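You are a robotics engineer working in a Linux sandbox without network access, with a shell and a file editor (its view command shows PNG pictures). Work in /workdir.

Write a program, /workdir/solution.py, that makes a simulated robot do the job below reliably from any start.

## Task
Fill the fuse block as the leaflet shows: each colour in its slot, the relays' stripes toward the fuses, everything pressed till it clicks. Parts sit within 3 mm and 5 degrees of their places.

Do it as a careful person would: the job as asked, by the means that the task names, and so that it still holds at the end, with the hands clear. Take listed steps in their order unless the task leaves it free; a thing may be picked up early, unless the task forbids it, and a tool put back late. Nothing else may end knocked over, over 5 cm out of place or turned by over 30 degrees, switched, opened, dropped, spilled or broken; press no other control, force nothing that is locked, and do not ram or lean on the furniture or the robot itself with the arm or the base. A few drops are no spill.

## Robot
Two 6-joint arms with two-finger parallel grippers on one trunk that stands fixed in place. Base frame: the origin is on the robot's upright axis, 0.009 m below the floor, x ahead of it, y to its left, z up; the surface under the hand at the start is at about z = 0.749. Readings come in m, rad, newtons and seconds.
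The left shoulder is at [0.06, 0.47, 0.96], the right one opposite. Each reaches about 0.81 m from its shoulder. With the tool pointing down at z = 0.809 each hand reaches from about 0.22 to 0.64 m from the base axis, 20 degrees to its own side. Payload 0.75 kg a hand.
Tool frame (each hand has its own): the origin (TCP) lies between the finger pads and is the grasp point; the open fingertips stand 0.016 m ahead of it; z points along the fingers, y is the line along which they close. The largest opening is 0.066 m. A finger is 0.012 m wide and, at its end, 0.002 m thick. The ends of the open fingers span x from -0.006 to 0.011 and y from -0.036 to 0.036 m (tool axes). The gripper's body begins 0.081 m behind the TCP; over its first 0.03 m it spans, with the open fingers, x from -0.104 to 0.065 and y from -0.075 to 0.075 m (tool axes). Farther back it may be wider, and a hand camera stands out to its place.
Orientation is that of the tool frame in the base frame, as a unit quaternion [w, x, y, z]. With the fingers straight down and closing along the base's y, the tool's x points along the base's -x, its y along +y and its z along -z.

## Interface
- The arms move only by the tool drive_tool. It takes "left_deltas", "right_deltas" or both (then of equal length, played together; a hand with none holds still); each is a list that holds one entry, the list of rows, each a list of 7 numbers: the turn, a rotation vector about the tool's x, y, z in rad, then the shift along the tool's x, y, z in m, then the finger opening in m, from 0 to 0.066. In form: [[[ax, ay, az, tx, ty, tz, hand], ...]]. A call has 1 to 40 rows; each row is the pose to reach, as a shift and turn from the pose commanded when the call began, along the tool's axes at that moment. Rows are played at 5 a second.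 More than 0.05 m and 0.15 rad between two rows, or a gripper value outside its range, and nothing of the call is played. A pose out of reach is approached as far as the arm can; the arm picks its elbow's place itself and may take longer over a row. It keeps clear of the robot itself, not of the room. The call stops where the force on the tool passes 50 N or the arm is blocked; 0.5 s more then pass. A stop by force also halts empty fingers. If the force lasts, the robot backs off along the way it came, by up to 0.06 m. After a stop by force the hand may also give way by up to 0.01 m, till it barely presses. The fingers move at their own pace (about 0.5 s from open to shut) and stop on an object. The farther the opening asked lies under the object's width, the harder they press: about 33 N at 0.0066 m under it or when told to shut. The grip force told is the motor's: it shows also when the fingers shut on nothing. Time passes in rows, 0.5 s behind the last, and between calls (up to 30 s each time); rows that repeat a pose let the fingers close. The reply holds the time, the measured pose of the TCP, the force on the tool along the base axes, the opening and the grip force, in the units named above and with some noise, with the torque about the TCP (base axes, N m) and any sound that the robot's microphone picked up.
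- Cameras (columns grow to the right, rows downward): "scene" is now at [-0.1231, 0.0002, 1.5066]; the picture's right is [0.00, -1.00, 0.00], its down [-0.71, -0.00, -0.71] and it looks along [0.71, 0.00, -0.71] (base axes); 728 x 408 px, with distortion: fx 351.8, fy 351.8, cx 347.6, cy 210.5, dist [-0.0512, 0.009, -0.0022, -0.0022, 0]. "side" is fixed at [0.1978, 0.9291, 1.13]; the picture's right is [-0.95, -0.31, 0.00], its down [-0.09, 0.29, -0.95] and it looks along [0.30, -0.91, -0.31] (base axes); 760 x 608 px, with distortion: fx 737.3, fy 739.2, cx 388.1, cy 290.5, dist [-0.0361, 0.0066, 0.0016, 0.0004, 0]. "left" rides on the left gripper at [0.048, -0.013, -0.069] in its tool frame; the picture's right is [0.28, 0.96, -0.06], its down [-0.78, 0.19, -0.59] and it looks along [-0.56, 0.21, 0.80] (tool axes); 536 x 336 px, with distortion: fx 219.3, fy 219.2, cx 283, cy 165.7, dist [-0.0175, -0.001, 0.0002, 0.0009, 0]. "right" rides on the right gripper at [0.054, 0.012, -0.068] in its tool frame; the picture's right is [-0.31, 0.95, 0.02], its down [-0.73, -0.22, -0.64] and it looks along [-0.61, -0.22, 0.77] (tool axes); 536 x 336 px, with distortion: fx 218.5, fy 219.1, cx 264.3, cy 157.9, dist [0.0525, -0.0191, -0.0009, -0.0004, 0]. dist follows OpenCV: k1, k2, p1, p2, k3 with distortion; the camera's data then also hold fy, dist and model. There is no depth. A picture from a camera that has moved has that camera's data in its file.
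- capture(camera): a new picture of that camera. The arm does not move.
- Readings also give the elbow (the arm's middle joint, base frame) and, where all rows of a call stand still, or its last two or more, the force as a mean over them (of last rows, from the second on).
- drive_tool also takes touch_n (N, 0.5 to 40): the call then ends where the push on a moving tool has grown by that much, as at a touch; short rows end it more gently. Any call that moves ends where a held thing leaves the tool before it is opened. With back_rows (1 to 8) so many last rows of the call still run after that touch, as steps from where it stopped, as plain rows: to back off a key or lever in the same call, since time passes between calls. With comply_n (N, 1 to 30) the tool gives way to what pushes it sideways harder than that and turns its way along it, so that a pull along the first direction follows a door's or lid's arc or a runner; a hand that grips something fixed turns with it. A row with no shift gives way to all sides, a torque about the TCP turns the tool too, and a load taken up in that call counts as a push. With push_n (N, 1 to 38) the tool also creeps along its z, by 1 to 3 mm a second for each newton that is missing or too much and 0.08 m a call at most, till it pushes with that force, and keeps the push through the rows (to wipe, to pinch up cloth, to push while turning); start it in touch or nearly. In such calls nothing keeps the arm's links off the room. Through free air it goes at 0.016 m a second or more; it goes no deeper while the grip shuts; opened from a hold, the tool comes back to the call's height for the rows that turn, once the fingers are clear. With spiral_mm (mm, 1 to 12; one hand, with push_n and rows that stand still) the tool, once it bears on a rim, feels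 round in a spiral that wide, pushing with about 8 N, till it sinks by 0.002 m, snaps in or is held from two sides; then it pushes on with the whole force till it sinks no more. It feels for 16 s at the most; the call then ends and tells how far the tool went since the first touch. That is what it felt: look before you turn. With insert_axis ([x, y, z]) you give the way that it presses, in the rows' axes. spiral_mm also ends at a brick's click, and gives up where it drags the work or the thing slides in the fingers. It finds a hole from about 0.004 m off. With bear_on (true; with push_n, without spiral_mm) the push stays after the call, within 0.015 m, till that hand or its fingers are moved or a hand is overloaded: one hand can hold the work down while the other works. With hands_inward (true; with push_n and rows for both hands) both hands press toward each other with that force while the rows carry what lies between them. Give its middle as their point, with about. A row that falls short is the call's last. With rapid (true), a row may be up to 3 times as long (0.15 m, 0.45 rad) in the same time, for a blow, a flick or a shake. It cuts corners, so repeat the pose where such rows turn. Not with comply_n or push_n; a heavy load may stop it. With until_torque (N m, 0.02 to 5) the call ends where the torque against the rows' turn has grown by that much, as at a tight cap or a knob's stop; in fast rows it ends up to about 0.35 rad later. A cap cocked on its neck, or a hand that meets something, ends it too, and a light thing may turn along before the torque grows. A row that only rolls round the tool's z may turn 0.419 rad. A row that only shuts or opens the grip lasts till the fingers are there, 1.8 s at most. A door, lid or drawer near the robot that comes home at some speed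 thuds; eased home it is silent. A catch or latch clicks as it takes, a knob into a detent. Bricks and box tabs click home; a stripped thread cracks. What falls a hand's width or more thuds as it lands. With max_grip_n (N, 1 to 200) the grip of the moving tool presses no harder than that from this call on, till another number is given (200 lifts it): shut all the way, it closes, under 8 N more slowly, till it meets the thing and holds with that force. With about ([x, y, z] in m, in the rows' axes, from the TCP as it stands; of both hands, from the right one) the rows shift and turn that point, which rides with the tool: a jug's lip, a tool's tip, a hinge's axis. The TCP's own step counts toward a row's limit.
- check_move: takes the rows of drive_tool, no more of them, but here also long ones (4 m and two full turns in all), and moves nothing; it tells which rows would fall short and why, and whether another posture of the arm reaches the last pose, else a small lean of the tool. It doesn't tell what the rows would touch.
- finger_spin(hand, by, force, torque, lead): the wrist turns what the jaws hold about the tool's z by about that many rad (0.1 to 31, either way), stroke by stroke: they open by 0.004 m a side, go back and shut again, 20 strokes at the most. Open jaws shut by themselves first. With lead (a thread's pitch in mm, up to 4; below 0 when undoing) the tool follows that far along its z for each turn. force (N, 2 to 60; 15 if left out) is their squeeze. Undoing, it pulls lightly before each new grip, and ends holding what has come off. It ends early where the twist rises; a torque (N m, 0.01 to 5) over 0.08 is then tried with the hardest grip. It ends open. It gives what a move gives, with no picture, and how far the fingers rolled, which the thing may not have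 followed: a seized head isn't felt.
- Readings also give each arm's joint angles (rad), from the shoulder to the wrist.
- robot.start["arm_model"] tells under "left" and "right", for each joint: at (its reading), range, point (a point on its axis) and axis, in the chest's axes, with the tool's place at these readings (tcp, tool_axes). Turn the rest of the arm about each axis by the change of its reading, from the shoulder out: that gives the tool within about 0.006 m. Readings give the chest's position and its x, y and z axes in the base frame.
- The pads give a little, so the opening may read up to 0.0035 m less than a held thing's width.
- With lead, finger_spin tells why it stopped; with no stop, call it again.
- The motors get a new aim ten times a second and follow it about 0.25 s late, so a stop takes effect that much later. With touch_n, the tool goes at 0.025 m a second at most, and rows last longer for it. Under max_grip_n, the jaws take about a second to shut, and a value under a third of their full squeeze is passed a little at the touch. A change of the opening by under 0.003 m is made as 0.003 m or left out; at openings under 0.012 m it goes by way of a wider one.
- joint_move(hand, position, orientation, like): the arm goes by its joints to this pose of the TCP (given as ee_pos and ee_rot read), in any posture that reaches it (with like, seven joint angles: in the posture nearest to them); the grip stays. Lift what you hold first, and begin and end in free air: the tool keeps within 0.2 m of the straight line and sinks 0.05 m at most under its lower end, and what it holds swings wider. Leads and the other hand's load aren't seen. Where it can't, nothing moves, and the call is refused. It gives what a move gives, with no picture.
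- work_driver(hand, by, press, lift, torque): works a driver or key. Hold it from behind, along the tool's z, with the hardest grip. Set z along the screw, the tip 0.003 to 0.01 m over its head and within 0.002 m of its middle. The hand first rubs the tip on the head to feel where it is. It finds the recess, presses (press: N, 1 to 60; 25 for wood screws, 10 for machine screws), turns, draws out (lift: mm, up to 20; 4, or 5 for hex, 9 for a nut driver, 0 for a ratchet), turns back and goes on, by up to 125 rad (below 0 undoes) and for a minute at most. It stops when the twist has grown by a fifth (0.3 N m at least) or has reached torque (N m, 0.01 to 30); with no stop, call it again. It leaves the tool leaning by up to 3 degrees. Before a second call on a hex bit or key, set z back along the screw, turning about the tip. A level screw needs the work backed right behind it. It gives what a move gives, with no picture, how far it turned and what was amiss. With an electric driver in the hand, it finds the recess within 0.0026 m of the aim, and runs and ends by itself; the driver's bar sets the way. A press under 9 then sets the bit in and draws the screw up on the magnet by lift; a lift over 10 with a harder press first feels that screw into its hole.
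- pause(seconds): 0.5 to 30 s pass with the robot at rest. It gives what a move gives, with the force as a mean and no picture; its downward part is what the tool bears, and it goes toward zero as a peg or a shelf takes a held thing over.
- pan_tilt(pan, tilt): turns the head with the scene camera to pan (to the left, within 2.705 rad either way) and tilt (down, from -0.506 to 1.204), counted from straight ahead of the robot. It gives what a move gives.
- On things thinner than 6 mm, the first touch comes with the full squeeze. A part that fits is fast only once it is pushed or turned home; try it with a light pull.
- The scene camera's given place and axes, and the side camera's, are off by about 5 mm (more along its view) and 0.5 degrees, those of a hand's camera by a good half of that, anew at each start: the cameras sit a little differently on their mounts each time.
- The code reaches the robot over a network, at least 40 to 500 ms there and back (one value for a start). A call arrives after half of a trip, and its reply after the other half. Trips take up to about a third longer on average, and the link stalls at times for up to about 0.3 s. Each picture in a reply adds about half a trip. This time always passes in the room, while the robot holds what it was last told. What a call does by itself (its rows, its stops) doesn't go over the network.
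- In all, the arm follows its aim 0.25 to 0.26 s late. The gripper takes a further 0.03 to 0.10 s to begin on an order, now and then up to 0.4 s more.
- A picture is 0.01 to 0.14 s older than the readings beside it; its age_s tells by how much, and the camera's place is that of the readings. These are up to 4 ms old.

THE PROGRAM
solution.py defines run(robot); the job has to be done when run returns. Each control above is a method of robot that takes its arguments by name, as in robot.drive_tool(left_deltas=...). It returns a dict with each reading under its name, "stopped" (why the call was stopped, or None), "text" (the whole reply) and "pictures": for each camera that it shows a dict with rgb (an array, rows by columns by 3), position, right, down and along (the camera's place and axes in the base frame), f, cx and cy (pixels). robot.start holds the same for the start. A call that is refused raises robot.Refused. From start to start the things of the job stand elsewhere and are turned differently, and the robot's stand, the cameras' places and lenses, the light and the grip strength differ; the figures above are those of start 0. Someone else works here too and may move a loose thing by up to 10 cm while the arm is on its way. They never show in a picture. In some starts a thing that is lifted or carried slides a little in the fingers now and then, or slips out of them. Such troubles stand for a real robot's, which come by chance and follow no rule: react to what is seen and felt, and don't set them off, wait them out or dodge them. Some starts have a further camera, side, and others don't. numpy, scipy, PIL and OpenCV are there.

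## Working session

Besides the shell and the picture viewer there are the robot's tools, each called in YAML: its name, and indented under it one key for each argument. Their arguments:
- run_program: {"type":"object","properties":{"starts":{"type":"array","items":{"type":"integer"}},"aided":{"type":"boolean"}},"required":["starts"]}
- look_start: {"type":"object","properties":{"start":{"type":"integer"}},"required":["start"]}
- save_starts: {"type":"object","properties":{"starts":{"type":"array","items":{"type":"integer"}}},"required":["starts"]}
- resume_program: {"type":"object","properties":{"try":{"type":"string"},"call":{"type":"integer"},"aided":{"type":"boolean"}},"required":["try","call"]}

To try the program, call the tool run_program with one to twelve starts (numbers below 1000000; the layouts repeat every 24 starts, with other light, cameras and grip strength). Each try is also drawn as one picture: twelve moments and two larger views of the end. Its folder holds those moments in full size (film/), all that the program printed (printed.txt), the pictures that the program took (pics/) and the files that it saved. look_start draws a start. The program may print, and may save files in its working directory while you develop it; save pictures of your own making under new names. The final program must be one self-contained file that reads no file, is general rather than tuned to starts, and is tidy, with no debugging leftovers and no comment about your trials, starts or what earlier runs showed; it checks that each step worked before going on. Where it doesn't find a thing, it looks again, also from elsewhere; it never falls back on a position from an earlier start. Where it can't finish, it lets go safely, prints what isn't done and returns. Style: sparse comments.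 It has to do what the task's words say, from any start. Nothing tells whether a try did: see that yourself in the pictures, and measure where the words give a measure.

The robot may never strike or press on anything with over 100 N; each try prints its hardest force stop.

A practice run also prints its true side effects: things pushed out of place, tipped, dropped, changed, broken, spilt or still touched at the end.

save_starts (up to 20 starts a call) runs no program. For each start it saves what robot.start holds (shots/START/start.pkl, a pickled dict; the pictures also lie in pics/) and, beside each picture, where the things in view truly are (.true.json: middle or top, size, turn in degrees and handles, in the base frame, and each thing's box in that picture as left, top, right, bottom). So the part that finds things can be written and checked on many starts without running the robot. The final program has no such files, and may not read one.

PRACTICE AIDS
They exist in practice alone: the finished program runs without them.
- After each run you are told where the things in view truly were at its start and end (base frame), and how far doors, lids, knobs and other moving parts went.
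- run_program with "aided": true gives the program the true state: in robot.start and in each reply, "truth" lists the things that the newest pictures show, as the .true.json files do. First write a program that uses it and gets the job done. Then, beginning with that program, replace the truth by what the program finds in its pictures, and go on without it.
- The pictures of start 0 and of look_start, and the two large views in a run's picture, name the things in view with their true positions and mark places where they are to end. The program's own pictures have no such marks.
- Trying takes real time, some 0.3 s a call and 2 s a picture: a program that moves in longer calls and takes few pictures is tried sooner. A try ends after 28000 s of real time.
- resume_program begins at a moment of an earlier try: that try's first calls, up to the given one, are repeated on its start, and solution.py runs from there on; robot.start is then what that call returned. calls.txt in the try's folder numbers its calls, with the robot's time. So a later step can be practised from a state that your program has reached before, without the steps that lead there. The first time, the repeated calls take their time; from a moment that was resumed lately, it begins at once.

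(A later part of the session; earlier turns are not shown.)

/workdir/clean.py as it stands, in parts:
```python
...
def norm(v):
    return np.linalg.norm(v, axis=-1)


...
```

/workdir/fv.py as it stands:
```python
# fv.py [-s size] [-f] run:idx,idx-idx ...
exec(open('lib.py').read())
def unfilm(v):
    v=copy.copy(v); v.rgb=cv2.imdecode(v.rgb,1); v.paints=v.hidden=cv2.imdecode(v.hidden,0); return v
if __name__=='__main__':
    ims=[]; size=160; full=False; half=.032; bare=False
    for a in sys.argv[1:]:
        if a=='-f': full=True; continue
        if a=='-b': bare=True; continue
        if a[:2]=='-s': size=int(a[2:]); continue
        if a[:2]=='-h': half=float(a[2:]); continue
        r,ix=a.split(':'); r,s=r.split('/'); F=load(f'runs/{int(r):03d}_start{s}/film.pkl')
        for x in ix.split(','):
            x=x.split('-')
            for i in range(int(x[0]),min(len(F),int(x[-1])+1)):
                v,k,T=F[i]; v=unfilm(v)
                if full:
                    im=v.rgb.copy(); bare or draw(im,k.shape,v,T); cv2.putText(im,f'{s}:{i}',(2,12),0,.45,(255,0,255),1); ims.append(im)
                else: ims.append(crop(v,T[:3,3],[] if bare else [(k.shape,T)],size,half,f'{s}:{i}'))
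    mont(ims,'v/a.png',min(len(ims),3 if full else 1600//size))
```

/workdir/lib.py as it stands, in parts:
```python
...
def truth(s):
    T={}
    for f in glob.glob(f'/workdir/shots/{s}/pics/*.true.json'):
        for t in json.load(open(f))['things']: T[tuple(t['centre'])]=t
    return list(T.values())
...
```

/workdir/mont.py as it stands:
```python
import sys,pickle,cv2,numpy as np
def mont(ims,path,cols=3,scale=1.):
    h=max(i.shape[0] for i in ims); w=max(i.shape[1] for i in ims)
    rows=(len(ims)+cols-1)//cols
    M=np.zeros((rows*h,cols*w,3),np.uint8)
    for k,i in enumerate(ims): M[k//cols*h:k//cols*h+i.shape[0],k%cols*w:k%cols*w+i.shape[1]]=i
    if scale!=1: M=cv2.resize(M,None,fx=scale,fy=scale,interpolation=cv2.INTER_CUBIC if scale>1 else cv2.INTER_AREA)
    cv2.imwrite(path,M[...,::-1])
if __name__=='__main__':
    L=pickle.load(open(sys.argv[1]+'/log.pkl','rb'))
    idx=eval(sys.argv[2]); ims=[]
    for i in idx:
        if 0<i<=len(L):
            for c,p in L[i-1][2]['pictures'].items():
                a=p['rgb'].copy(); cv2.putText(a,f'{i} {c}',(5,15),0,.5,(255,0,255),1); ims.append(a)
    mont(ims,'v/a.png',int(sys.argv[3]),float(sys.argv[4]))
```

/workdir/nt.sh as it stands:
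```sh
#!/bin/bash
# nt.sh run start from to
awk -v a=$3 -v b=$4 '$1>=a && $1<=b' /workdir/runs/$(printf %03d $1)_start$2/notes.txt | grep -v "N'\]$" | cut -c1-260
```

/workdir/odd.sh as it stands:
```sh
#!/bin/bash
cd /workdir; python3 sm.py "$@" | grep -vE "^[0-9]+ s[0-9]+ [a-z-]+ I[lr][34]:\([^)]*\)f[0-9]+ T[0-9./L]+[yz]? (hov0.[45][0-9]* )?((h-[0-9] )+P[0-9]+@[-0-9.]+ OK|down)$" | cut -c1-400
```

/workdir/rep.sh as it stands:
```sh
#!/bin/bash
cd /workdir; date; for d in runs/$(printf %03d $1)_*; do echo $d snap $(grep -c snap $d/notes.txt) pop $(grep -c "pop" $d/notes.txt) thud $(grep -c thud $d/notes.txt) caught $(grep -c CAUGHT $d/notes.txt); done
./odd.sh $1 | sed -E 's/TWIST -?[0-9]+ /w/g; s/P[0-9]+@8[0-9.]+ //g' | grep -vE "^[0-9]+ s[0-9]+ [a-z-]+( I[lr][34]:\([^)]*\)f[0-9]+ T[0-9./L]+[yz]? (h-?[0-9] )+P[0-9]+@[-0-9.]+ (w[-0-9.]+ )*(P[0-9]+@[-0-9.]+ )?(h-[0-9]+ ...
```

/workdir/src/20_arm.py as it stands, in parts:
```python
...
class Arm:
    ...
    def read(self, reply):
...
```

run_program:
  starts: [1025,1026,1027,1028,1029,1043]

```text
start 1025: the program ran to its end; ended at 1413 s after 832 calls; force stops 0; side effects: none; picture: runs/055_start1025/film.png
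truly, at the start (base frame, m): fuse block middle [0.501, 0.01, 0.772], turned -82.0 degrees; cube relay middle [0.689, -0.32, 0.752], turned 163.0 degrees; cube relay middle [0.471, 0.334, 0.766], turned -83.0 degrees; cube relay middle [0.478, 0.28, 0.766], turned -83.0 degrees; cube relay middle [0.397, -0.121, 0.752], turned -11.0 degrees; cube relay middle [0.571, -0.352, 0.752], turned 3.0 degrees; flasher can middle [0.407, -0.216, 0.753], turned 77.0 degrees; blade fuse middle [0.338, 0.07, 0.742], turned 84.0 degrees; blade fuse middle [0.522, 0.476, 0.742], turned -100.0 degrees; blade fuse middle [0.356, 0.137, 0.742], turned -1.0 degrees; blade fuse middle [0.684, 0.38, 0.742], turned 5.0 degrees; blade fuse middle [0.277, 0.256, 0.742], turned 166.0 degrees; blade fuse middle [0.446, 0.412, 0.742], turned 98.0 degrees; blade fuse middle [0.524, -0.251, 0.765], turned -89.0 degrees; blade fuse middle [0.568, -0.25, 0.765], turned -89.0 degrees; blade fuse middle [0.323, 0.322, 0.742], turned 11.0 degrees
truly, at the end (base frame, m): fuse block middle [0.501, 0.01, 0.772], turned -82.0 degrees; cube relay middle [0.526, 0.126, 0.795], turned -83.0 degrees; cube relay middle [0.532, 0.082, 0.795], turned -82.0 degrees; cube relay middle [0.538, 0.037, 0.795], turned -82.0 degrees; cube relay middle [0.544, -0.007, 0.796], turned -83.0 degrees; cube relay middle [0.55, -0.052, 0.795], turned -81.0 degrees; flasher can middle [0.556, -0.097, 0.798], turned -82.0 degrees; blade fuse middle [0.48, 0.121, 0.793], turned 98.0 degrees; blade fuse middle [0.51, -0.103, 0.793], turned 98.0 degrees; blade fuse middle [0.492, 0.031, 0.793], turned 98.0 degrees; blade fuse middle [0.445, 0.116, 0.793], turned 98.0 degrees; blade fuse middle [0.451, 0.071, 0.793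], turned 98.0 degrees; blade fuse middle [0.486, 0.076, 0.793], turned 98.0 degrees; blade fuse middle [0.498, -0.014, 0.793], turned -82.0 degrees; blade fuse middle [0.504, -0.058, 0.793], turned -82.0 degrees; blade fuse middle [0.457, 0.027, 0.793], turned 98.0 degrees
18 of 18 parts are seated.
steps 25

start 1026: the program ran to its end; ended at 2833 s after 1269 calls; force stops 0; side effects: none; picture: runs/055_start1026/film.png
truly, at the start (base frame, m): fuse block middle [0.489, 0.093, 0.775], turned -90.0 degrees; cube relay middle [0.479, -0.114, 0.763], turned 140.0 degrees; cube relay middle [0.554, -0.111, 0.769], turned 142.0 degrees; cube relay middle [0.566, -0.164, 0.769], turned 60.0 degrees; cube relay middle [0.569, -0.271, 0.755], turned -74.0 degrees; cube relay middle [0.628, -0.299, 0.755], turned -27.0 degrees; flasher can middle [0.743, -0.146, 0.755], turned -35.0 degrees; blade fuse middle [0.643, 0.497, 0.745], turned 73.0 degrees; blade fuse middle [0.307, 0.226, 0.745], turned -12.0 degrees; blade fuse middle [0.216, 0.301, 0.745], turned 15.0 degrees; blade fuse middle [0.539, 0.287, 0.745], turned 16.0 degrees; blade fuse middle [0.264, 0.365, 0.745], turned -138.0 degrees; blade fuse middle [0.474, 0.478, 0.75], turned 137.0 degrees; blade fuse middle [0.413, 0.373, 0.768], turned -83.0 degrees; blade fuse middle [0.457, 0.379, 0.768], turned -83.0 degrees; blade fuse middle [0.557, 0.378, 0.745], turned 138.0 degrees
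truly, at the end (base frame, m): fuse block middle [0.489, 0.093, 0.775], turned -90.0 degrees; cube relay middle [0.529, 0.205, 0.799], turned -91.0 degrees; cube relay middle [0.53, 0.16, 0.798], turned -91.0 degrees; cube relay middle [0.529, 0.115, 0.798], turned -91.0 degrees; cube relay middle [0.529, 0.07, 0.798], turned -90.0 degrees; cube relay middle [0.529, 0.025, 0.798], turned -90.0 degrees; flasher can middle [0.754, -0.14, 0.755], turned -1.0 degrees; blade fuse middle [0.447, 0.071, 0.796], turned 90.0 degrees; blade fuse middle [0.483, -0.019, 0.796], turned 90.0 degrees; blade fuse middle [0.447, 0.025, 0.796], turned 90.0 degrees; blade fuse middle [0.539, 0.287, 0.745], turned 16.0 degrees; blade fuse middle [0.447, 0.161, 0.796], turned 90.0 degrees; blade fuse middle [0.484, 0.161, 0.796], turned 90.0 degrees; blade fuse middle [0.483, 0.071, 0.796], turned -90.0 degrees; blade fuse middle [0.483, 0.026, 0.796], turned 90.0 degrees; blade fuse middle [0.447, 0.116, 0.796], turned 90.0 degrees
A step failed: the grip missed
A step failed: there is no way to get at the part
cut short
steps 42

start 1027: the program ran to its end; ended at 1630 s after 964 calls; force stops 0; side effects: none; picture: runs/055_start1027/film.png
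truly, at the start (base frame, m): fuse block middle [0.501, 0.125, 0.765], turned -93.0 degrees; cube relay middle [0.465, -0.274, 0.745], turned -113.0 degrees; cube relay middle [0.52, 0.413, 0.76], turned 77.0 degrees; cube relay middle [0.508, 0.36, 0.76], turned -58.0 degrees; cube relay middle [0.582, 0.348, 0.753], turned 159.0 degrees; cube relay middle [0.376, -0.222, 0.745], turned -28.0 degrees; flasher can middle [0.615, -0.207, 0.746], turned 73.0 degrees; blade fuse middle [0.439, -0.144, 0.75], turned 89.0 degrees; blade fuse middle [0.545, 0.296, 0.736], turned 178.0 degrees; blade fuse middle [0.702, 0.365, 0.736], turned -171.0 degrees; blade fuse middle [0.598, 0.52, 0.736], turned 0.0 degrees; blade fuse middle [0.676, 0.452, 0.736], turned 31.0 degrees; blade fuse middle [0.321, 0.23, 0.736], turned -67.0 degrees; blade fuse middle [0.461, -0.129, 0.758], turned -91.0 degrees; blade fuse middle [0.505, -0.13, 0.758], turned 89.0 degrees; blade fuse middle [0.407, 0.561, 0.736], turned -52.0 degrees
truly, at the end (base frame, m): fuse block middle [0.501, 0.125, 0.765], turned -93.0 degrees; cube relay middle [0.542, 0.145, 0.79], turned -92.0 degrees; cube relay middle [0.538, 0.055, 0.789], turned -93.0 degrees; cube relay middle [0.54, 0.1, 0.789], turned -92.0 degrees; cube relay middle [0.546, 0.235, 0.789], turned -92.0 degrees; cube relay middle [0.544, 0.19, 0.789], turned -94.0 degrees; flasher can middle [0.536, 0.01, 0.792], turned -90.0 degrees; blade fuse middle [0.5, 0.238, 0.787], turned 87.0 degrees; blade fuse middle [0.498, 0.193, 0.786], turned 87.0 degrees; blade fuse middle [0.496, 0.148, 0.787], turned 87.0 degrees; blade fuse middle [0.46, 0.149, 0.786], turned 87.0 degrees; blade fuse middle [0.462, 0.194, 0.786], turned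 87.0 degrees; blade fuse middle [0.49, 0.013, 0.786], turned 87.0 degrees; blade fuse middle [0.464, 0.239, 0.787], turned -93.0 degrees; blade fuse middle [0.492, 0.057, 0.787], turned 87.0 degrees; blade fuse middle [0.494, 0.103, 0.787], turned 87.0 degrees
18 of 18 parts are seated.
steps 30

start 1028: the program ran to its end; ended at 1586 s after 920 calls; force stops 0; side effects: none; picture: runs/055_start1028/film.png
truly, at the start (base frame, m): fuse block middle [0.516, -0.013, 0.778], turned -90.0 degrees; cube relay middle [0.586, -0.411, 0.758], turned 13.0 degrees; cube relay middle [0.527, -0.22, 0.772], turned -85.0 degrees; cube relay middle [0.532, -0.275, 0.772], turned -128.0 degrees; cube relay middle [0.424, -0.324, 0.758], turned 116.0 degrees; cube relay middle [0.683, -0.275, 0.758], turned 137.0 degrees; flasher can middle [0.407, -0.255, 0.759], turned -111.0 degrees; blade fuse middle [0.358, 0.366, 0.748], turned 81.0 degrees; blade fuse middle [0.343, 0.164, 0.748], turned 66.0 degrees; blade fuse middle [0.436, 0.161, 0.748], turned 115.0 degrees; blade fuse middle [0.593, 0.159, 0.748], turned -80.0 degrees; blade fuse middle [0.324, 0.373, 0.748], turned -147.0 degrees; blade fuse middle [0.408, -0.006, 0.748], turned 30.0 degrees; blade fuse middle [0.466, 0.271, 0.771], turned -85.0 degrees; blade fuse middle [0.51, 0.275, 0.771], turned -85.0 degrees; blade fuse middle [0.501, 0.392, 0.748], turned 3.0 degrees
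truly, at the end (base frame, m): fuse block middle [0.516, -0.013, 0.778], turned -90.0 degrees; cube relay middle [0.555, 0.1, 0.802], turned -90.0 degrees; cube relay middle [0.556, -0.08, 0.802], turned -90.0 degrees; cube relay middle [0.556, 0.01, 0.801], turned -90.0 degrees; cube relay middle [0.556, -0.035, 0.801], turned -90.0 degrees; cube relay middle [0.555, 0.055, 0.802], turned -90.0 degrees; flasher can middle [0.556, -0.125, 0.805], turned -90.0 degrees; blade fuse middle [0.474, -0.035, 0.799], turned 90.0 degrees; blade fuse middle [0.51, 0.055, 0.799], turned 90.0 degrees; blade fuse middle [0.474, -0.08, 0.799], turned 90.0 degrees; blade fuse middle [0.474, 0.1, 0.799], turned 90.0 degrees; blade fuse middle [0.51, -0.08, 0.799], turned 90.0 degrees; blade fuse middle [0.51, -0.125, 0.799], turned 90.0 degrees; blade fuse middle [0.51, -0.035, 0.799], turned -90.0 degrees; blade fuse middle [0.474, 0.055, 0.799], turned -90.0 degrees; blade fuse middle [0.474, 0.01, 0.799], turned 90.0 degrees
A step failed: the part slipped out
18 of 18 parts are seated.
steps 29

start 1029: the program ran to its end; ended at 1280 s after 785 calls; force stops 0; side effects: none; picture: runs/055_start1029/film.png
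truly, at the start (base frame, m): fuse block middle [0.468, 0.054, 0.769], turned -107.0 degrees; cube relay middle [0.4, -0.143, 0.757], turned 92.0 degrees; cube relay middle [0.454, -0.21, 0.763], turned 39.0 degrees; cube relay middle [0.462, -0.156, 0.763], turned 40.0 degrees; cube relay middle [0.404, -0.323, 0.749], turned 149.0 degrees; cube relay middle [0.302, -0.219, 0.749], turned -1.0 degrees; flasher can middle [0.594, -0.189, 0.75], turned 53.0 degrees; blade fuse middle [0.674, 0.43, 0.739], turned 165.0 degrees; blade fuse middle [0.289, 0.107, 0.739], turned -104.0 degrees; blade fuse middle [0.36, 0.271, 0.739], turned -75.0 degrees; blade fuse middle [0.508, 0.508, 0.739], turned -164.0 degrees; blade fuse middle [0.496, 0.245, 0.742], turned -1.0 degrees; blade fuse middle [0.292, 0.38, 0.739], turned 45.0 degrees; blade fuse middle [0.493, 0.339, 0.762], turned -98.0 degrees; blade fuse middle [0.536, 0.333, 0.762], turned -98.0 degrees; blade fuse middle [0.548, 0.436, 0.739], turned 114.0 degrees
truly, at the end (base frame, m): fuse block middle [0.468, 0.054, 0.769], turned -107.0 degrees; cube relay middle [0.513, 0.064, 0.792], turned -108.0 degrees; cube relay middle [0.487, -0.022, 0.792], turned -107.0 degrees; cube relay middle [0.539, 0.15, 0.793], turned -107.0 degrees; cube relay middle [0.5, 0.021, 0.792], turned -107.0 degrees; cube relay middle [0.526, 0.107, 0.793], turned -108.0 degrees; flasher can middle [0.474, -0.065, 0.796], turned -108.0 degrees; blade fuse middle [0.422, 0.045, 0.79], turned 73.0 degrees; blade fuse middle [0.482, 0.121, 0.79], turned 73.0 degrees; blade fuse middle [0.408, 0.002, 0.79], turned 73.0 degrees; blade fuse middle [0.435, 0.088, 0.79], turned 73.0 degrees; blade fuse middle [0.448, 0.131, 0.79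], turned 73.0 degrees; blade fuse middle [0.43, -0.051, 0.79], turned 73.0 degrees; blade fuse middle [0.456, 0.035, 0.79], turned -107.0 degrees; blade fuse middle [0.443, -0.008, 0.79], turned -107.0 degrees; blade fuse middle [0.461, 0.175, 0.79], turned 73.0 degrees
18 of 18 parts are seated.
steps 25

start 1043: the program ran to its end; ended at 1906 s after 1035 calls; force stops 0; side effects: none; picture: runs/055_start1043/film.png
truly, at the start (base frame, m): fuse block middle [0.528, 0.052, 0.782], turned 130.0 degrees; cube relay middle [0.458, -0.16, 0.762], turned -80.0 degrees; cube relay middle [0.58, -0.153, 0.776], turned -79.0 degrees; cube relay middle [0.591, -0.206, 0.776], turned -94.0 degrees; cube relay middle [0.654, -0.315, 0.762], turned 13.0 degrees; cube relay middle [0.73, -0.297, 0.762], turned -132.0 degrees; flasher can middle [0.601, -0.26, 0.779], turned 101.0 degrees; blade fuse middle [0.453, 0.441, 0.752], turned -39.0 degrees; blade fuse middle [0.71, 0.389, 0.752], turned -103.0 degrees; blade fuse middle [0.521, 0.497, 0.752], turned -76.0 degrees; blade fuse middle [0.662, 0.455, 0.752], turned -25.0 degrees; blade fuse middle [0.258, 0.296, 0.752], turned -130.0 degrees; blade fuse middle [0.572, 0.252, 0.755], turned -8.0 degrees; blade fuse middle [0.485, 0.327, 0.775], turned -73.0 degrees; blade fuse middle [0.527, 0.339, 0.775], turned -73.0 degrees; blade fuse middle [0.385, 0.265, 0.752], turned 68.0 degrees
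truly, at the end (base frame, m): fuse block middle [0.528, 0.052, 0.782], turned 130.0 degrees; cube relay middle [0.511, 0.009, 0.806], turned 130.0 degrees; cube relay middle [0.454, 0.078, 0.805], turned 130.0 degrees; cube relay middle [0.569, -0.061, 0.805], turned 130.0 degrees; cube relay middle [0.483, 0.043, 0.805], turned 129.0 degrees; cube relay middle [0.54, -0.026, 0.805], turned 130.0 degrees; flasher can middle [0.426, 0.113, 0.808], turned -53.0 degrees; blade fuse middle [0.605, -0.031, 0.803], turned 130.0 degrees; blade fuse middle [0.461, 0.142, 0.803], turned -50.0 degrees; blade fuse middle [0.517, 0.131, 0.803], turned 130.0 degrees; blade fuse middle [0.632, -0.008, 0.803], turned 130.0 degrees; blade fuse middle [0.49, 0.107, 0.803], turned -50.0 degrees; blade fuse middle [0.576, 0.003, 0.803], turned 130.0 degrees; blade fuse middle [0.575, 0.061, 0.803], turned 130.0 degrees; blade fuse middle [0.604, 0.026, 0.803], turned -50.0 degrees; blade fuse middle [0.518, 0.073, 0.803], turned 130.0 degrees
18 of 18 parts are seated.
steps 31
```

```bash
cd /workdir && ./rep.sh 55 | cut -c1-300
```

```text
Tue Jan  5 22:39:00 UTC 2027
runs/055_start1025 snap 18 pop 0 thud 0 caught 0
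runs/055_start1026 snap 15 pop 0 thud 0 caught 0
runs/055_start1027 snap 18 pop 0 thud 0 caught 0
runs/055_start1028 snap 18 pop 0 thud 0 caught 0
runs/055_start1029 snap 18 pop 0 thud 0 caught 0
runs/055_start1043 snap 18 pop 0 thud 0 caught 0
## runs/055_start1025 817 1384.9 ==== seat 0 relay black cpu 285 wall 1894 rss 454
311 s0 bla-relay Il3:(0.36,-0.01,t90,w0.97)f53 T4.3/28/60/L5 h-2 h-2 w8.7 w5.1 P38@3.9 h-8 TAMP 0.82 f61 TAMPED True [0.2 0.3 0.2] OK
## runs/055_start1026 1269 2832.9 ==== seat 12 fuse yellow cpu 2728 wall 5294 rss 441
82 s5 whi-can Ir4:(0.74,-0.15,t90,w0.79)f0 T21.8/52/55/L4z TROUBLE the grip missed
99 s5 whi-can Ir3:(0.75,-0.15,t90,w0.89)f5 TROUBLE there is no way to get at the part
105 s5 whi-can Ir5:white-can(0.63,-0.21,t90,w0.52)>white-relay(0.63,-0.21,t77,w0.24)f8 stock
115 s5 whi-can inf stock
161 s5 whi-can Ir5:white-can(0.51,-0.02,t34,w0.76)>white-relay(0.53,-0.02,t90,w0.32)f13 stock stock
185 s5 whi-can Il5:(0.46,0.11,t90,w0.39)f18 stock stock
209 s5 whi-can Il3:white-can(0.80,0.51,t90,w0.66)>Nonef23 stock
215 s5 whi-can inf stock
262 s5 whi-can inf stock
309 s4 whi-relay CLEAR white-can(0.51,0.02,t90,w0.71) Il5:white-can(0.51,0.02,t90,w0.71)>white-relay(0.53,0.03,t90,w0.39)f26 stock stock
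365 s3 bla-relay CLEAR white-can(0.51,0.07,t90,w0.69) Il5:(0.52,0.06,t90,w0.47)f38 stock
376 s3 bla-relay Ir3:(0.56,-0.27,t90,w0.90)f43 T11.4/30/60 h-1 h-3 P27@5.6 w5.6 w5.0 P33@4.6 held0.29f50 h-7 TAMP 0.77 f51 TAMPED True [2.3 1.9 1.3] OK
428 s2 bla-relay CLEAR white-can(0.50,0.11,t90,w0.68) Il5:(0.49,0.11,t90,w0.35)f52 stock
576 s0 bla-relay Il3:black-relay(0.27,0.00,t90,w0.83)>Nonef87 stock stock
632 s5 whi-can Ir5:white-can(0.62,-0.21,t90,w0.52)>white-relay(0.63,-0.20,t0,w0.34)f97 stock
643 s5 whi-can inf stock
689 s5 whi-can Ir5:(0.62,-0.18,t90,w0.29)f102 stock stock
713 s5 whi-can Il4:white-can(0.77,0.63,t90,w0.74)>Nonef107 stock stock
735 s5 whi-can Ir5:(0.63,-0.22,t90,w0.34)f111 stock Ir5:(0.57,-0.20,t90,w0.26)f116 stock stock
803 s5 whi-can Il5:white-can(0.50,0.08,t90,w0.69)>black-relay(0.50,0.07,t45,w0.40)f121 stock
813 s5 whi-can inf stock
1065 s16 ora-fuse tight way -12.7 Il3:(0.21,0.30,t90,w0.92)f168 T9.3/47/90z down
1212 s13 red-fuse tight way -17.6 Il3:(0.26,0.37,t90,w0.91)f200 T9.2/10/90z down
## runs/055_start1027 950 1608.0 ==== seat 0 relay black cpu 350 wall 2144 rss 540
97 s5 whi-can Ir3:(0.27,0.03,t90,w0.90)f5 T0.5/45/47 h-4 w0.5 P20@-0.2 OK
271 s1 whi-relay Il3:white-relay(0.27,0.03,t0,w0.90)>Nonef44 stock stock
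372 s0 bla-relay Il3:(0.27,0.03,t90,w0.90)f64 T2.0/56/34 hov0.36 b0 h-3 P27@0.8 OK
405 s11 gre-fuse Il3:(0.31,0.23,t90,w0.91)f71 T2.5/30/60 b0 h-2 h-2 P27@0.6 OK
832 s12 yel-fuse stock
910 s17 red-cap Il5:(0.34,-0.01,t0,w0.93)f169 T0.8/44/44 h-1 h-6 P33@1.3 OK
## runs/055_start1028 905 1555.3 ==== seat 0 relay black cpu 345 wall 2040 rss 480
195 s1 whi-relay Ir3:(0.68,-0.28,t89,w0.79)f23 T15.3/32/120/L6 # drive_tool ['stopped in row 7 (right hand): the held thing left the tool; the commanded pose is now the measured one'] TROUBLE the part slipped out
257 s1 whi-relay Il5:white-relay(0.27,0.08,t90,w0.84)>Nonef38 stock stock
## runs/055_start1029 770 1252.5 ==== seat 0 relay black cpu 240 wall 1623 rss 446
78 s5 whi-can Ir3:(0.59,-0.18,t90,w0.94)f0 T2.4/33/60 h-3 h-3 w9.8 w1.6 P33@0.6 OK
199 s1 whi-relay Ir3:(0.30,-0.22,t90,w0.89)f28 T8.0/44/90z tight way -21.7 # drive_tool ["right hand out of reach, approached as far as the arm can: row 7 (row 7: the arm would meet the robot's body; short down
## runs/055_start1043 1020 1878.7 ==== seat 0 relay black cpu 397 wall 2415 rss 520
262 s2 bla-relay Il3:(0.46,-0.16,t90,w0.96)f42 T5.2/56/38/L6 h-1 h-4 P38@2.0 h-10 TAMP 0.57 f50 TAMPED True [1.8 1.2 1.2] OK
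493 s7 gre-fuse Ir3:(0.27,-0.00,t90,w0.88)f92 T6.5/46/44 h-2 h-3 P27@5.2 w4.9 P38@1.8 held0.3f99 h-11 TAMP 0.74 f100 TAMPED True [-0. -1. 1.7] OK
647 s10 red-fuse tight way -6.0 Il3:(0.26,0.30,t90,w0.91)f122 T15.1/10/90z down
894 s15 blu-fuse Il3:(0.50,0.27,t0,w0.89)f172 T0.6/20/20y held0.43f176 h-2 h-4 P38@-1.4 OK
```

```bash
cd /workdir && ./nt.sh 55 1026 82 106 | cut -c1-200; python3 fv.py -s400 -h.07 55/1026:0-7
```

```text
82 168.3 colours [5, 6, 5, 5, 6, 6, 4, 3, 1, 2, 0, 3, 2, 0, 2, 4, 1, 0]
82 168.3 stock black-relay(0.56,-0.16,t0,w0.98) yellow-fuse(0.54,0.28,t90,w0.96) yellow-fuse(0.41,0.37,t0,w0.94) red-cap(0.69,-0.31,t0,w0.93) yellow-fuse(0.56,0.38,t90,w0.91) orange-fuse(0.21,0.30,t90
82 168.3 ==== seat 5 can white cpu 101 wall 326 rss 292
82 168.3  plan 27.1 0.6 0 white-can(0.74,-0.15,t90,w0.82)
90 213.9  inspect right 4 white-can(0.74,-0.15,t90,w0.82) -> white-can(0.74,-0.15,t90,w0.79) [-0.7 -0.   0.1] 0.03 0 f0 f1 f2 f3
90 213.9  take 21.8 tilt 52 55 lean 4 askew [-0.4 10.8  6.9] 42.7 58.5
92 222.3   hover 0.76 [ 0.3  0.3 -0.3] f4
93 223.9     settle [-0.4 -1.1 -1. ]
94 225.8     settle [-1.2 -1.6 -2.5]
95 226.9     settle [ 0.4 -0.5  0.6]
96 231.2   shut -42.7 [-0.5 -0.6  1.   7.4 14.9  9.4]
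98 234.0     withdraw [-1.  -0.4 -2.1] [10.6, 6.7, -6.9] -0.5
99 235.4     withdraw [-0.8  0.1 -1.8] [9.7, 7.7, -4.2] -0.5
99 235.4 TROUBLE the grip missed 
99 235.4 ==== seat 5 can white cpu 114 wall 388 rss 294
99 235.4  plan 24.8 0.6 0 white-can(0.74,-0.15,t90,w0.79)
105 251.6  inspect right 3 white-can(0.74,-0.15,t90,w0.79) -> white-can(0.75,-0.15,t90,w0.89) [13.9  5.2  0.5] 0.03 0 f5 f6 f7
105 251.6 TROUBLE there is no way to get at the part 
105 251.6 ==== seat 5 can white cpu 123 wall 410 rss 294
105 251.6  plan inf 0.6 1 white-can(0.63,-0.21,t90,w0.52)
```

View /workdir/v/a.png

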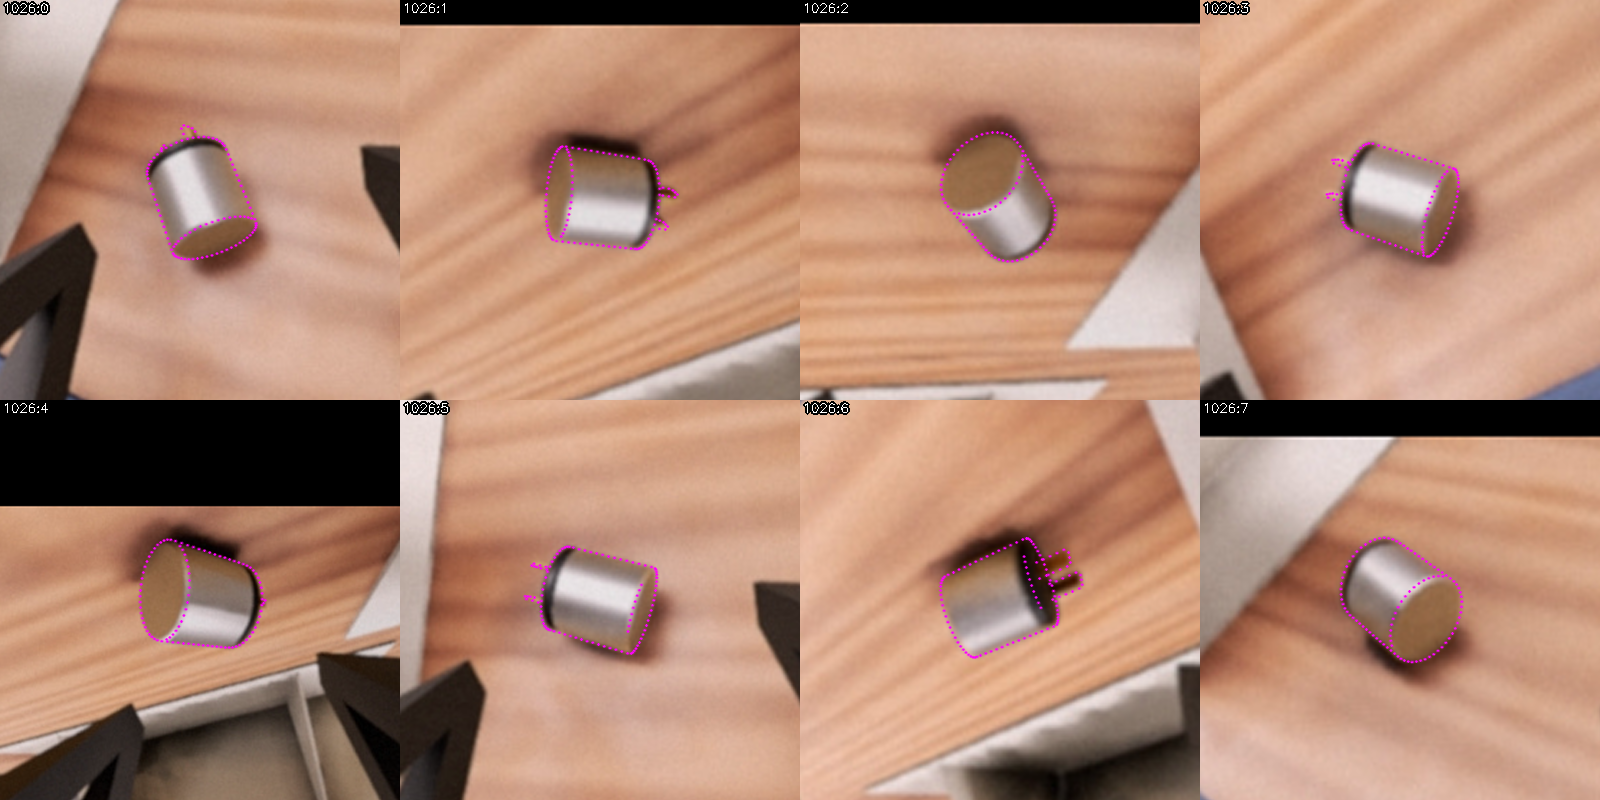

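```bash
cd /workdir && python3 final.py solution.py; python3 -m py_compile solution.py && wc -l solution.py && grep -nE "note\(|checkpoint|open\(|pickle|film\(|# dev|traceback|describe\(|mm\(" solution.py; md5sum solution.py; cp solution.py old/clean_v43.py
```

```text
once: ['run']
attrs never read: set()
unused tamp {'cost'}
2278 lines; longest 142
2277 solution.py
16b9c093b4e25c7a4fa989e63b4b1c72  solution.py
```

run_program:
  starts: [2000]

```text
start 2000: the program ran to its end; ended at 1587 s after 817 calls; force stops 0; side effects: none; picture: runs/056_start2000/film.png
truly, at the start (base frame, m): fuse block middle [0.556, 0.015, 0.772], turned -83.0 degrees; cube relay middle [0.419, -0.143, 0.752], turned 1.0 degrees; cube relay middle [0.56, -0.231, 0.767], turned -78.0 degrees; cube relay middle [0.574, -0.285, 0.767], turned -77.0 degrees; cube relay middle [0.685, -0.234, 0.752], turned 50.0 degrees; cube relay middle [0.75, -0.355, 0.752], turned 1.0 degrees; flasher can middle [0.5, -0.342, 0.761], turned 0.0 degrees; blade fuse middle [0.315, 0.337, 0.743], turned 122.0 degrees; blade fuse middle [0.35, 0.0, 0.743], turned -160.0 degrees; blade fuse middle [0.46, 0.394, 0.743], turned 155.0 degrees; blade fuse middle [0.422, 0.041, 0.743], turned 115.0 degrees; blade fuse middle [0.648, 0.383, 0.743], turned 136.0 degrees; blade fuse middle [0.595, 0.209, 0.751], turned -99.0 degrees; blade fuse middle [0.466, 0.259, 0.765], turned -77.0 degrees; blade fuse middle [0.509, 0.268, 0.765], turned -77.0 degrees; blade fuse middle [0.354, 0.144, 0.743], turned -64.0 degrees
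truly, at the end (base frame, m): fuse block middle [0.556, 0.015, 0.772], turned -83.0 degrees; cube relay middle [0.593, 0.042, 0.796], turned -82.0 degrees; cube relay middle [0.604, -0.048, 0.796], turned -83.0 degrees; cube relay middle [0.599, -0.003, 0.796], turned -84.0 degrees; cube relay middle [0.583, 0.131, 0.796], turned -83.0 degrees; cube relay middle [0.588, 0.087, 0.796], turned -84.0 degrees; flasher can middle [0.609, -0.092, 0.799], turned -82.0 degrees; blade fuse middle [0.537, 0.126, 0.793], turned 97.0 degrees; blade fuse middle [0.542, 0.081, 0.793], turned 97.0 degrees; blade fuse middle [0.548, 0.037, 0.793], turned 97.0 degrees; blade fuse middle [0.501, 0.122, 0.794], turned 97.0 degrees; blade fuse middle [0.558, -0.053, 0.794], turned 97.0 degrees; blade fuse middle [0.564, -0.098, 0.794], turned 97.0 degrees; blade fuse middle [0.553, -0.008, 0.794], turned -83.0 degrees; blade fuse middle [0.507, 0.077, 0.794], turned -83.0 degrees; blade fuse middle [0.512, 0.032, 0.793], turned 97.0 degrees
18 of 18 parts are seated.
```

```bash
cd /workdir && for f in runs/0[345]*/notes.txt; do awk -v f=$f '/ inspect /{ins=$8} / take .*askew/{t=$4" "$6" lean"$9" "$11" "$12" "$13" "$14; on=1} on&&/ shut /{s=$4} on&&/TROUBLE|  down /{print substr(f,6,14), ins, t, "shut",s, $3,$4,$5,$6; on=0}' $f; done | cut -c1-190; python3 - <<'E'
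exec(open('lib.py').read())
R=[]
for d in glob.glob('shots/*'):
    s=int(d.split('/')[1])
    for t in truth(s):
        if 'block' in t['name']: continue
        r=min(norm(np.array(t['centre'][:2])-[.06,y]) for y in (.47,-.47))
        if r>.72: R.append((round(r,3),s,s%24,t['name'],t['centre'],t.get('yaw')))
for r in sorted(R): print(*r)
print(len(glob.glob('shots/*')))
E
```

```text
030_start38/no green-fuse(0.69,0.35,t90,w0.83) 12.2 24 lean0 [ 2.3 -2.7 -2.5] shut -10.0 down [ 0.1 -0.7
033_start26/no green-fuse(0.71,0.26,t90,w0.90) 15.4 27 lean3 [-2.3 2.7 -2.6] 42.6 shut -13.9 down [-0.1 -0.7 -0.
033_start58/no yellow-fuse(0.61,0.04,t90,w0.92) 19.6 37 lean7 [-0.2 -2.7 -5.3] 42.7 shut -0.8 down [ 1.1 -1.4
036_start45/no red-fuse(0.49,0.24,t90,w0.50) 15.5 4 lean0 [ 0.5 -2.7 2.9] shut -1.6 down [0.1 0.7 1.
037_start54/no green-fuse(0.57,0.10,t96,w0.78) 12.2 28 lean0 [-4. 3.4 -3.8] 41.7 shut -20.3 down [ 0.4 -1.7
037_start56/no white-relay(0.74,-0.36,t90,w0.89) 17.6 52 lean0 [ 0. 1.2 -2.8] shut -1.0 down [0.1 1.5 0.3]
037_start67/no orange-fuse(0.70,0.38,t90,w0.92) 12.2 24 lean0 [ 1.7 2.7 -1.5] shut -11.7 down [ 1.8 -1.1
039_start50/no green-fuse(0.71,0.25,t90,w0.89) 15.5 28 lean4 [ 2.3 -2.7 -2.5] shut -8.7 down [ 0.6 -1.1
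039_start51/no yellow-fuse(0.68,0.33,t90,w0.87) 12.3 28 lean0 [-2.4 -2.7 -3.4] 42.8 shut -1.5 down [ 0.5 -1.
040_start60/no green-fuse(0.69,0.34,t90,w0.87) 13.9 20 lean0 [ 4.6 -2.7 -4.9] shut -3.6 down [-0.3 -0.2 0.1]
040_start62/no green-fuse(0.70,0.35,t90,w0.89) 12.1 28 lean0 [ 2.3 -2.7 -2.5] shut -6.7 down [-0.8 -1.9 0.8]
040_start71/no black-relay(0.66,-0.29,t89,w0.87) 20.2 20 lean0 [ 0.6 -1.3 -5.4] shut -3.8 down [0.6 3.4 5.3]
045_start594/n white-can(0.76,-0.21,t90,w0.95) 13.6 56 lean5 [-8.6 3.2 2.6] 41.6 shut -9.8 down [ 0.8 -0.2
050_start1007/ black-relay(0.66,-0.28,t90,w0.87) 20.2 20 lean0 [ 0.6 -1.4 -5.4] shut -4.5 down [1. 2.2 0.7]
050_start1010/ green-fuse(0.71,0.25,t90,w0.92) 15.4 31 lean3 [ 0.3 -2.7 -0.2] shut -1.5 down [-1.5 0.5 0.1]
050_start1011/ yellow-fuse(0.68,0.33,t90,w0.86) 12.4 28 lean0 [-2.4 -2.7 -3.4] 42.8 shut -1.2 down [ 0.2 -1.5
051_start1016/ white-relay(0.74,-0.36,t90,w0.92) 17.6 52 lean0 [-0. 1.2 -2.9] 38.8 shut -1.4 down [ 0.2 0.4
051_start1017/ white-relay(0.56,-0.27,t180,w0.92) 19.2 56 lean0 [ -4.7 -7.6 -14.7] shut -38.1 TROUBLE the grip missed
051_start1017/ orange-fuse(0.57,0.10,t90,w0.86) 15.4 10 lean7 [ 1.3 -2.7 -2.7] shut -0.4 down [-1.9 0.5 -1.8]
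052_start1012/ orange-fuse(0.64,0.11,t97,w0.81) 15.6 32 lean0 [-7.2 -2.5 -8.3] 39.1 shut -4.8 down [ 0.6 -1.1
053_start1022/ green-fuse(0.70,0.35,t90,w0.84) 11.3 52 lean0 [ 4.5 -1.4 -0.5] shut 9.3 TROUBLE the part slipped
053_start1022/ green-fuse(0.70,0.35,t90,w0.85) 12.4 52 lean0 [-4.5 1.4 -0.5] 42.6 shut -6.9 down [-0. -0.9 0.2]
055_start1026/ white-can(0.74,-0.15,t90,w0.79) 21.8 52 lean4 [-0.4 10.8 6.9] 42.7 shut -42.7 TROUBLE the grip missed
055_start1027/ orange-fuse(0.70,0.38,t90,w0.88) 13.2 32 lean0 [ 0.4 2.7 -0.3] shut -1.5 down [-0.5 -1.2 -0.9]
0.723 42 18 flasher can [0.716, -0.166, 0.756] -27.0
0.723 522 18 flasher can [0.713, -0.16, 0.756] -27.0
0.724 7 7 cube relay [0.724, -0.182, 0.758] 177.0
0.724 487 7 cube relay [0.724, -0.182, 0.758] 177.0
0.724 511 7 cube relay [0.724, -0.182, 0.758] 177.0
0.732 666 18 flasher can [0.738, -0.194, 0.756] 159.0
0.737 642 18 flasher can [0.721, -0.145, 0.755] -36.0
0.742 498 18 flasher can [0.753, -0.204, 0.756] 149.0
0.748 618 18 flasher can [0.759, -0.205, 0.756] 159.0
0.749 594 18 flasher can [0.761, -0.206, 0.756] 159.0
0.764 114 18 flasher can [0.781, -0.216, 0.756] -26.0
0.772 66 18 flasher can [0.789, -0.217, 0.756] -38.0
86
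```

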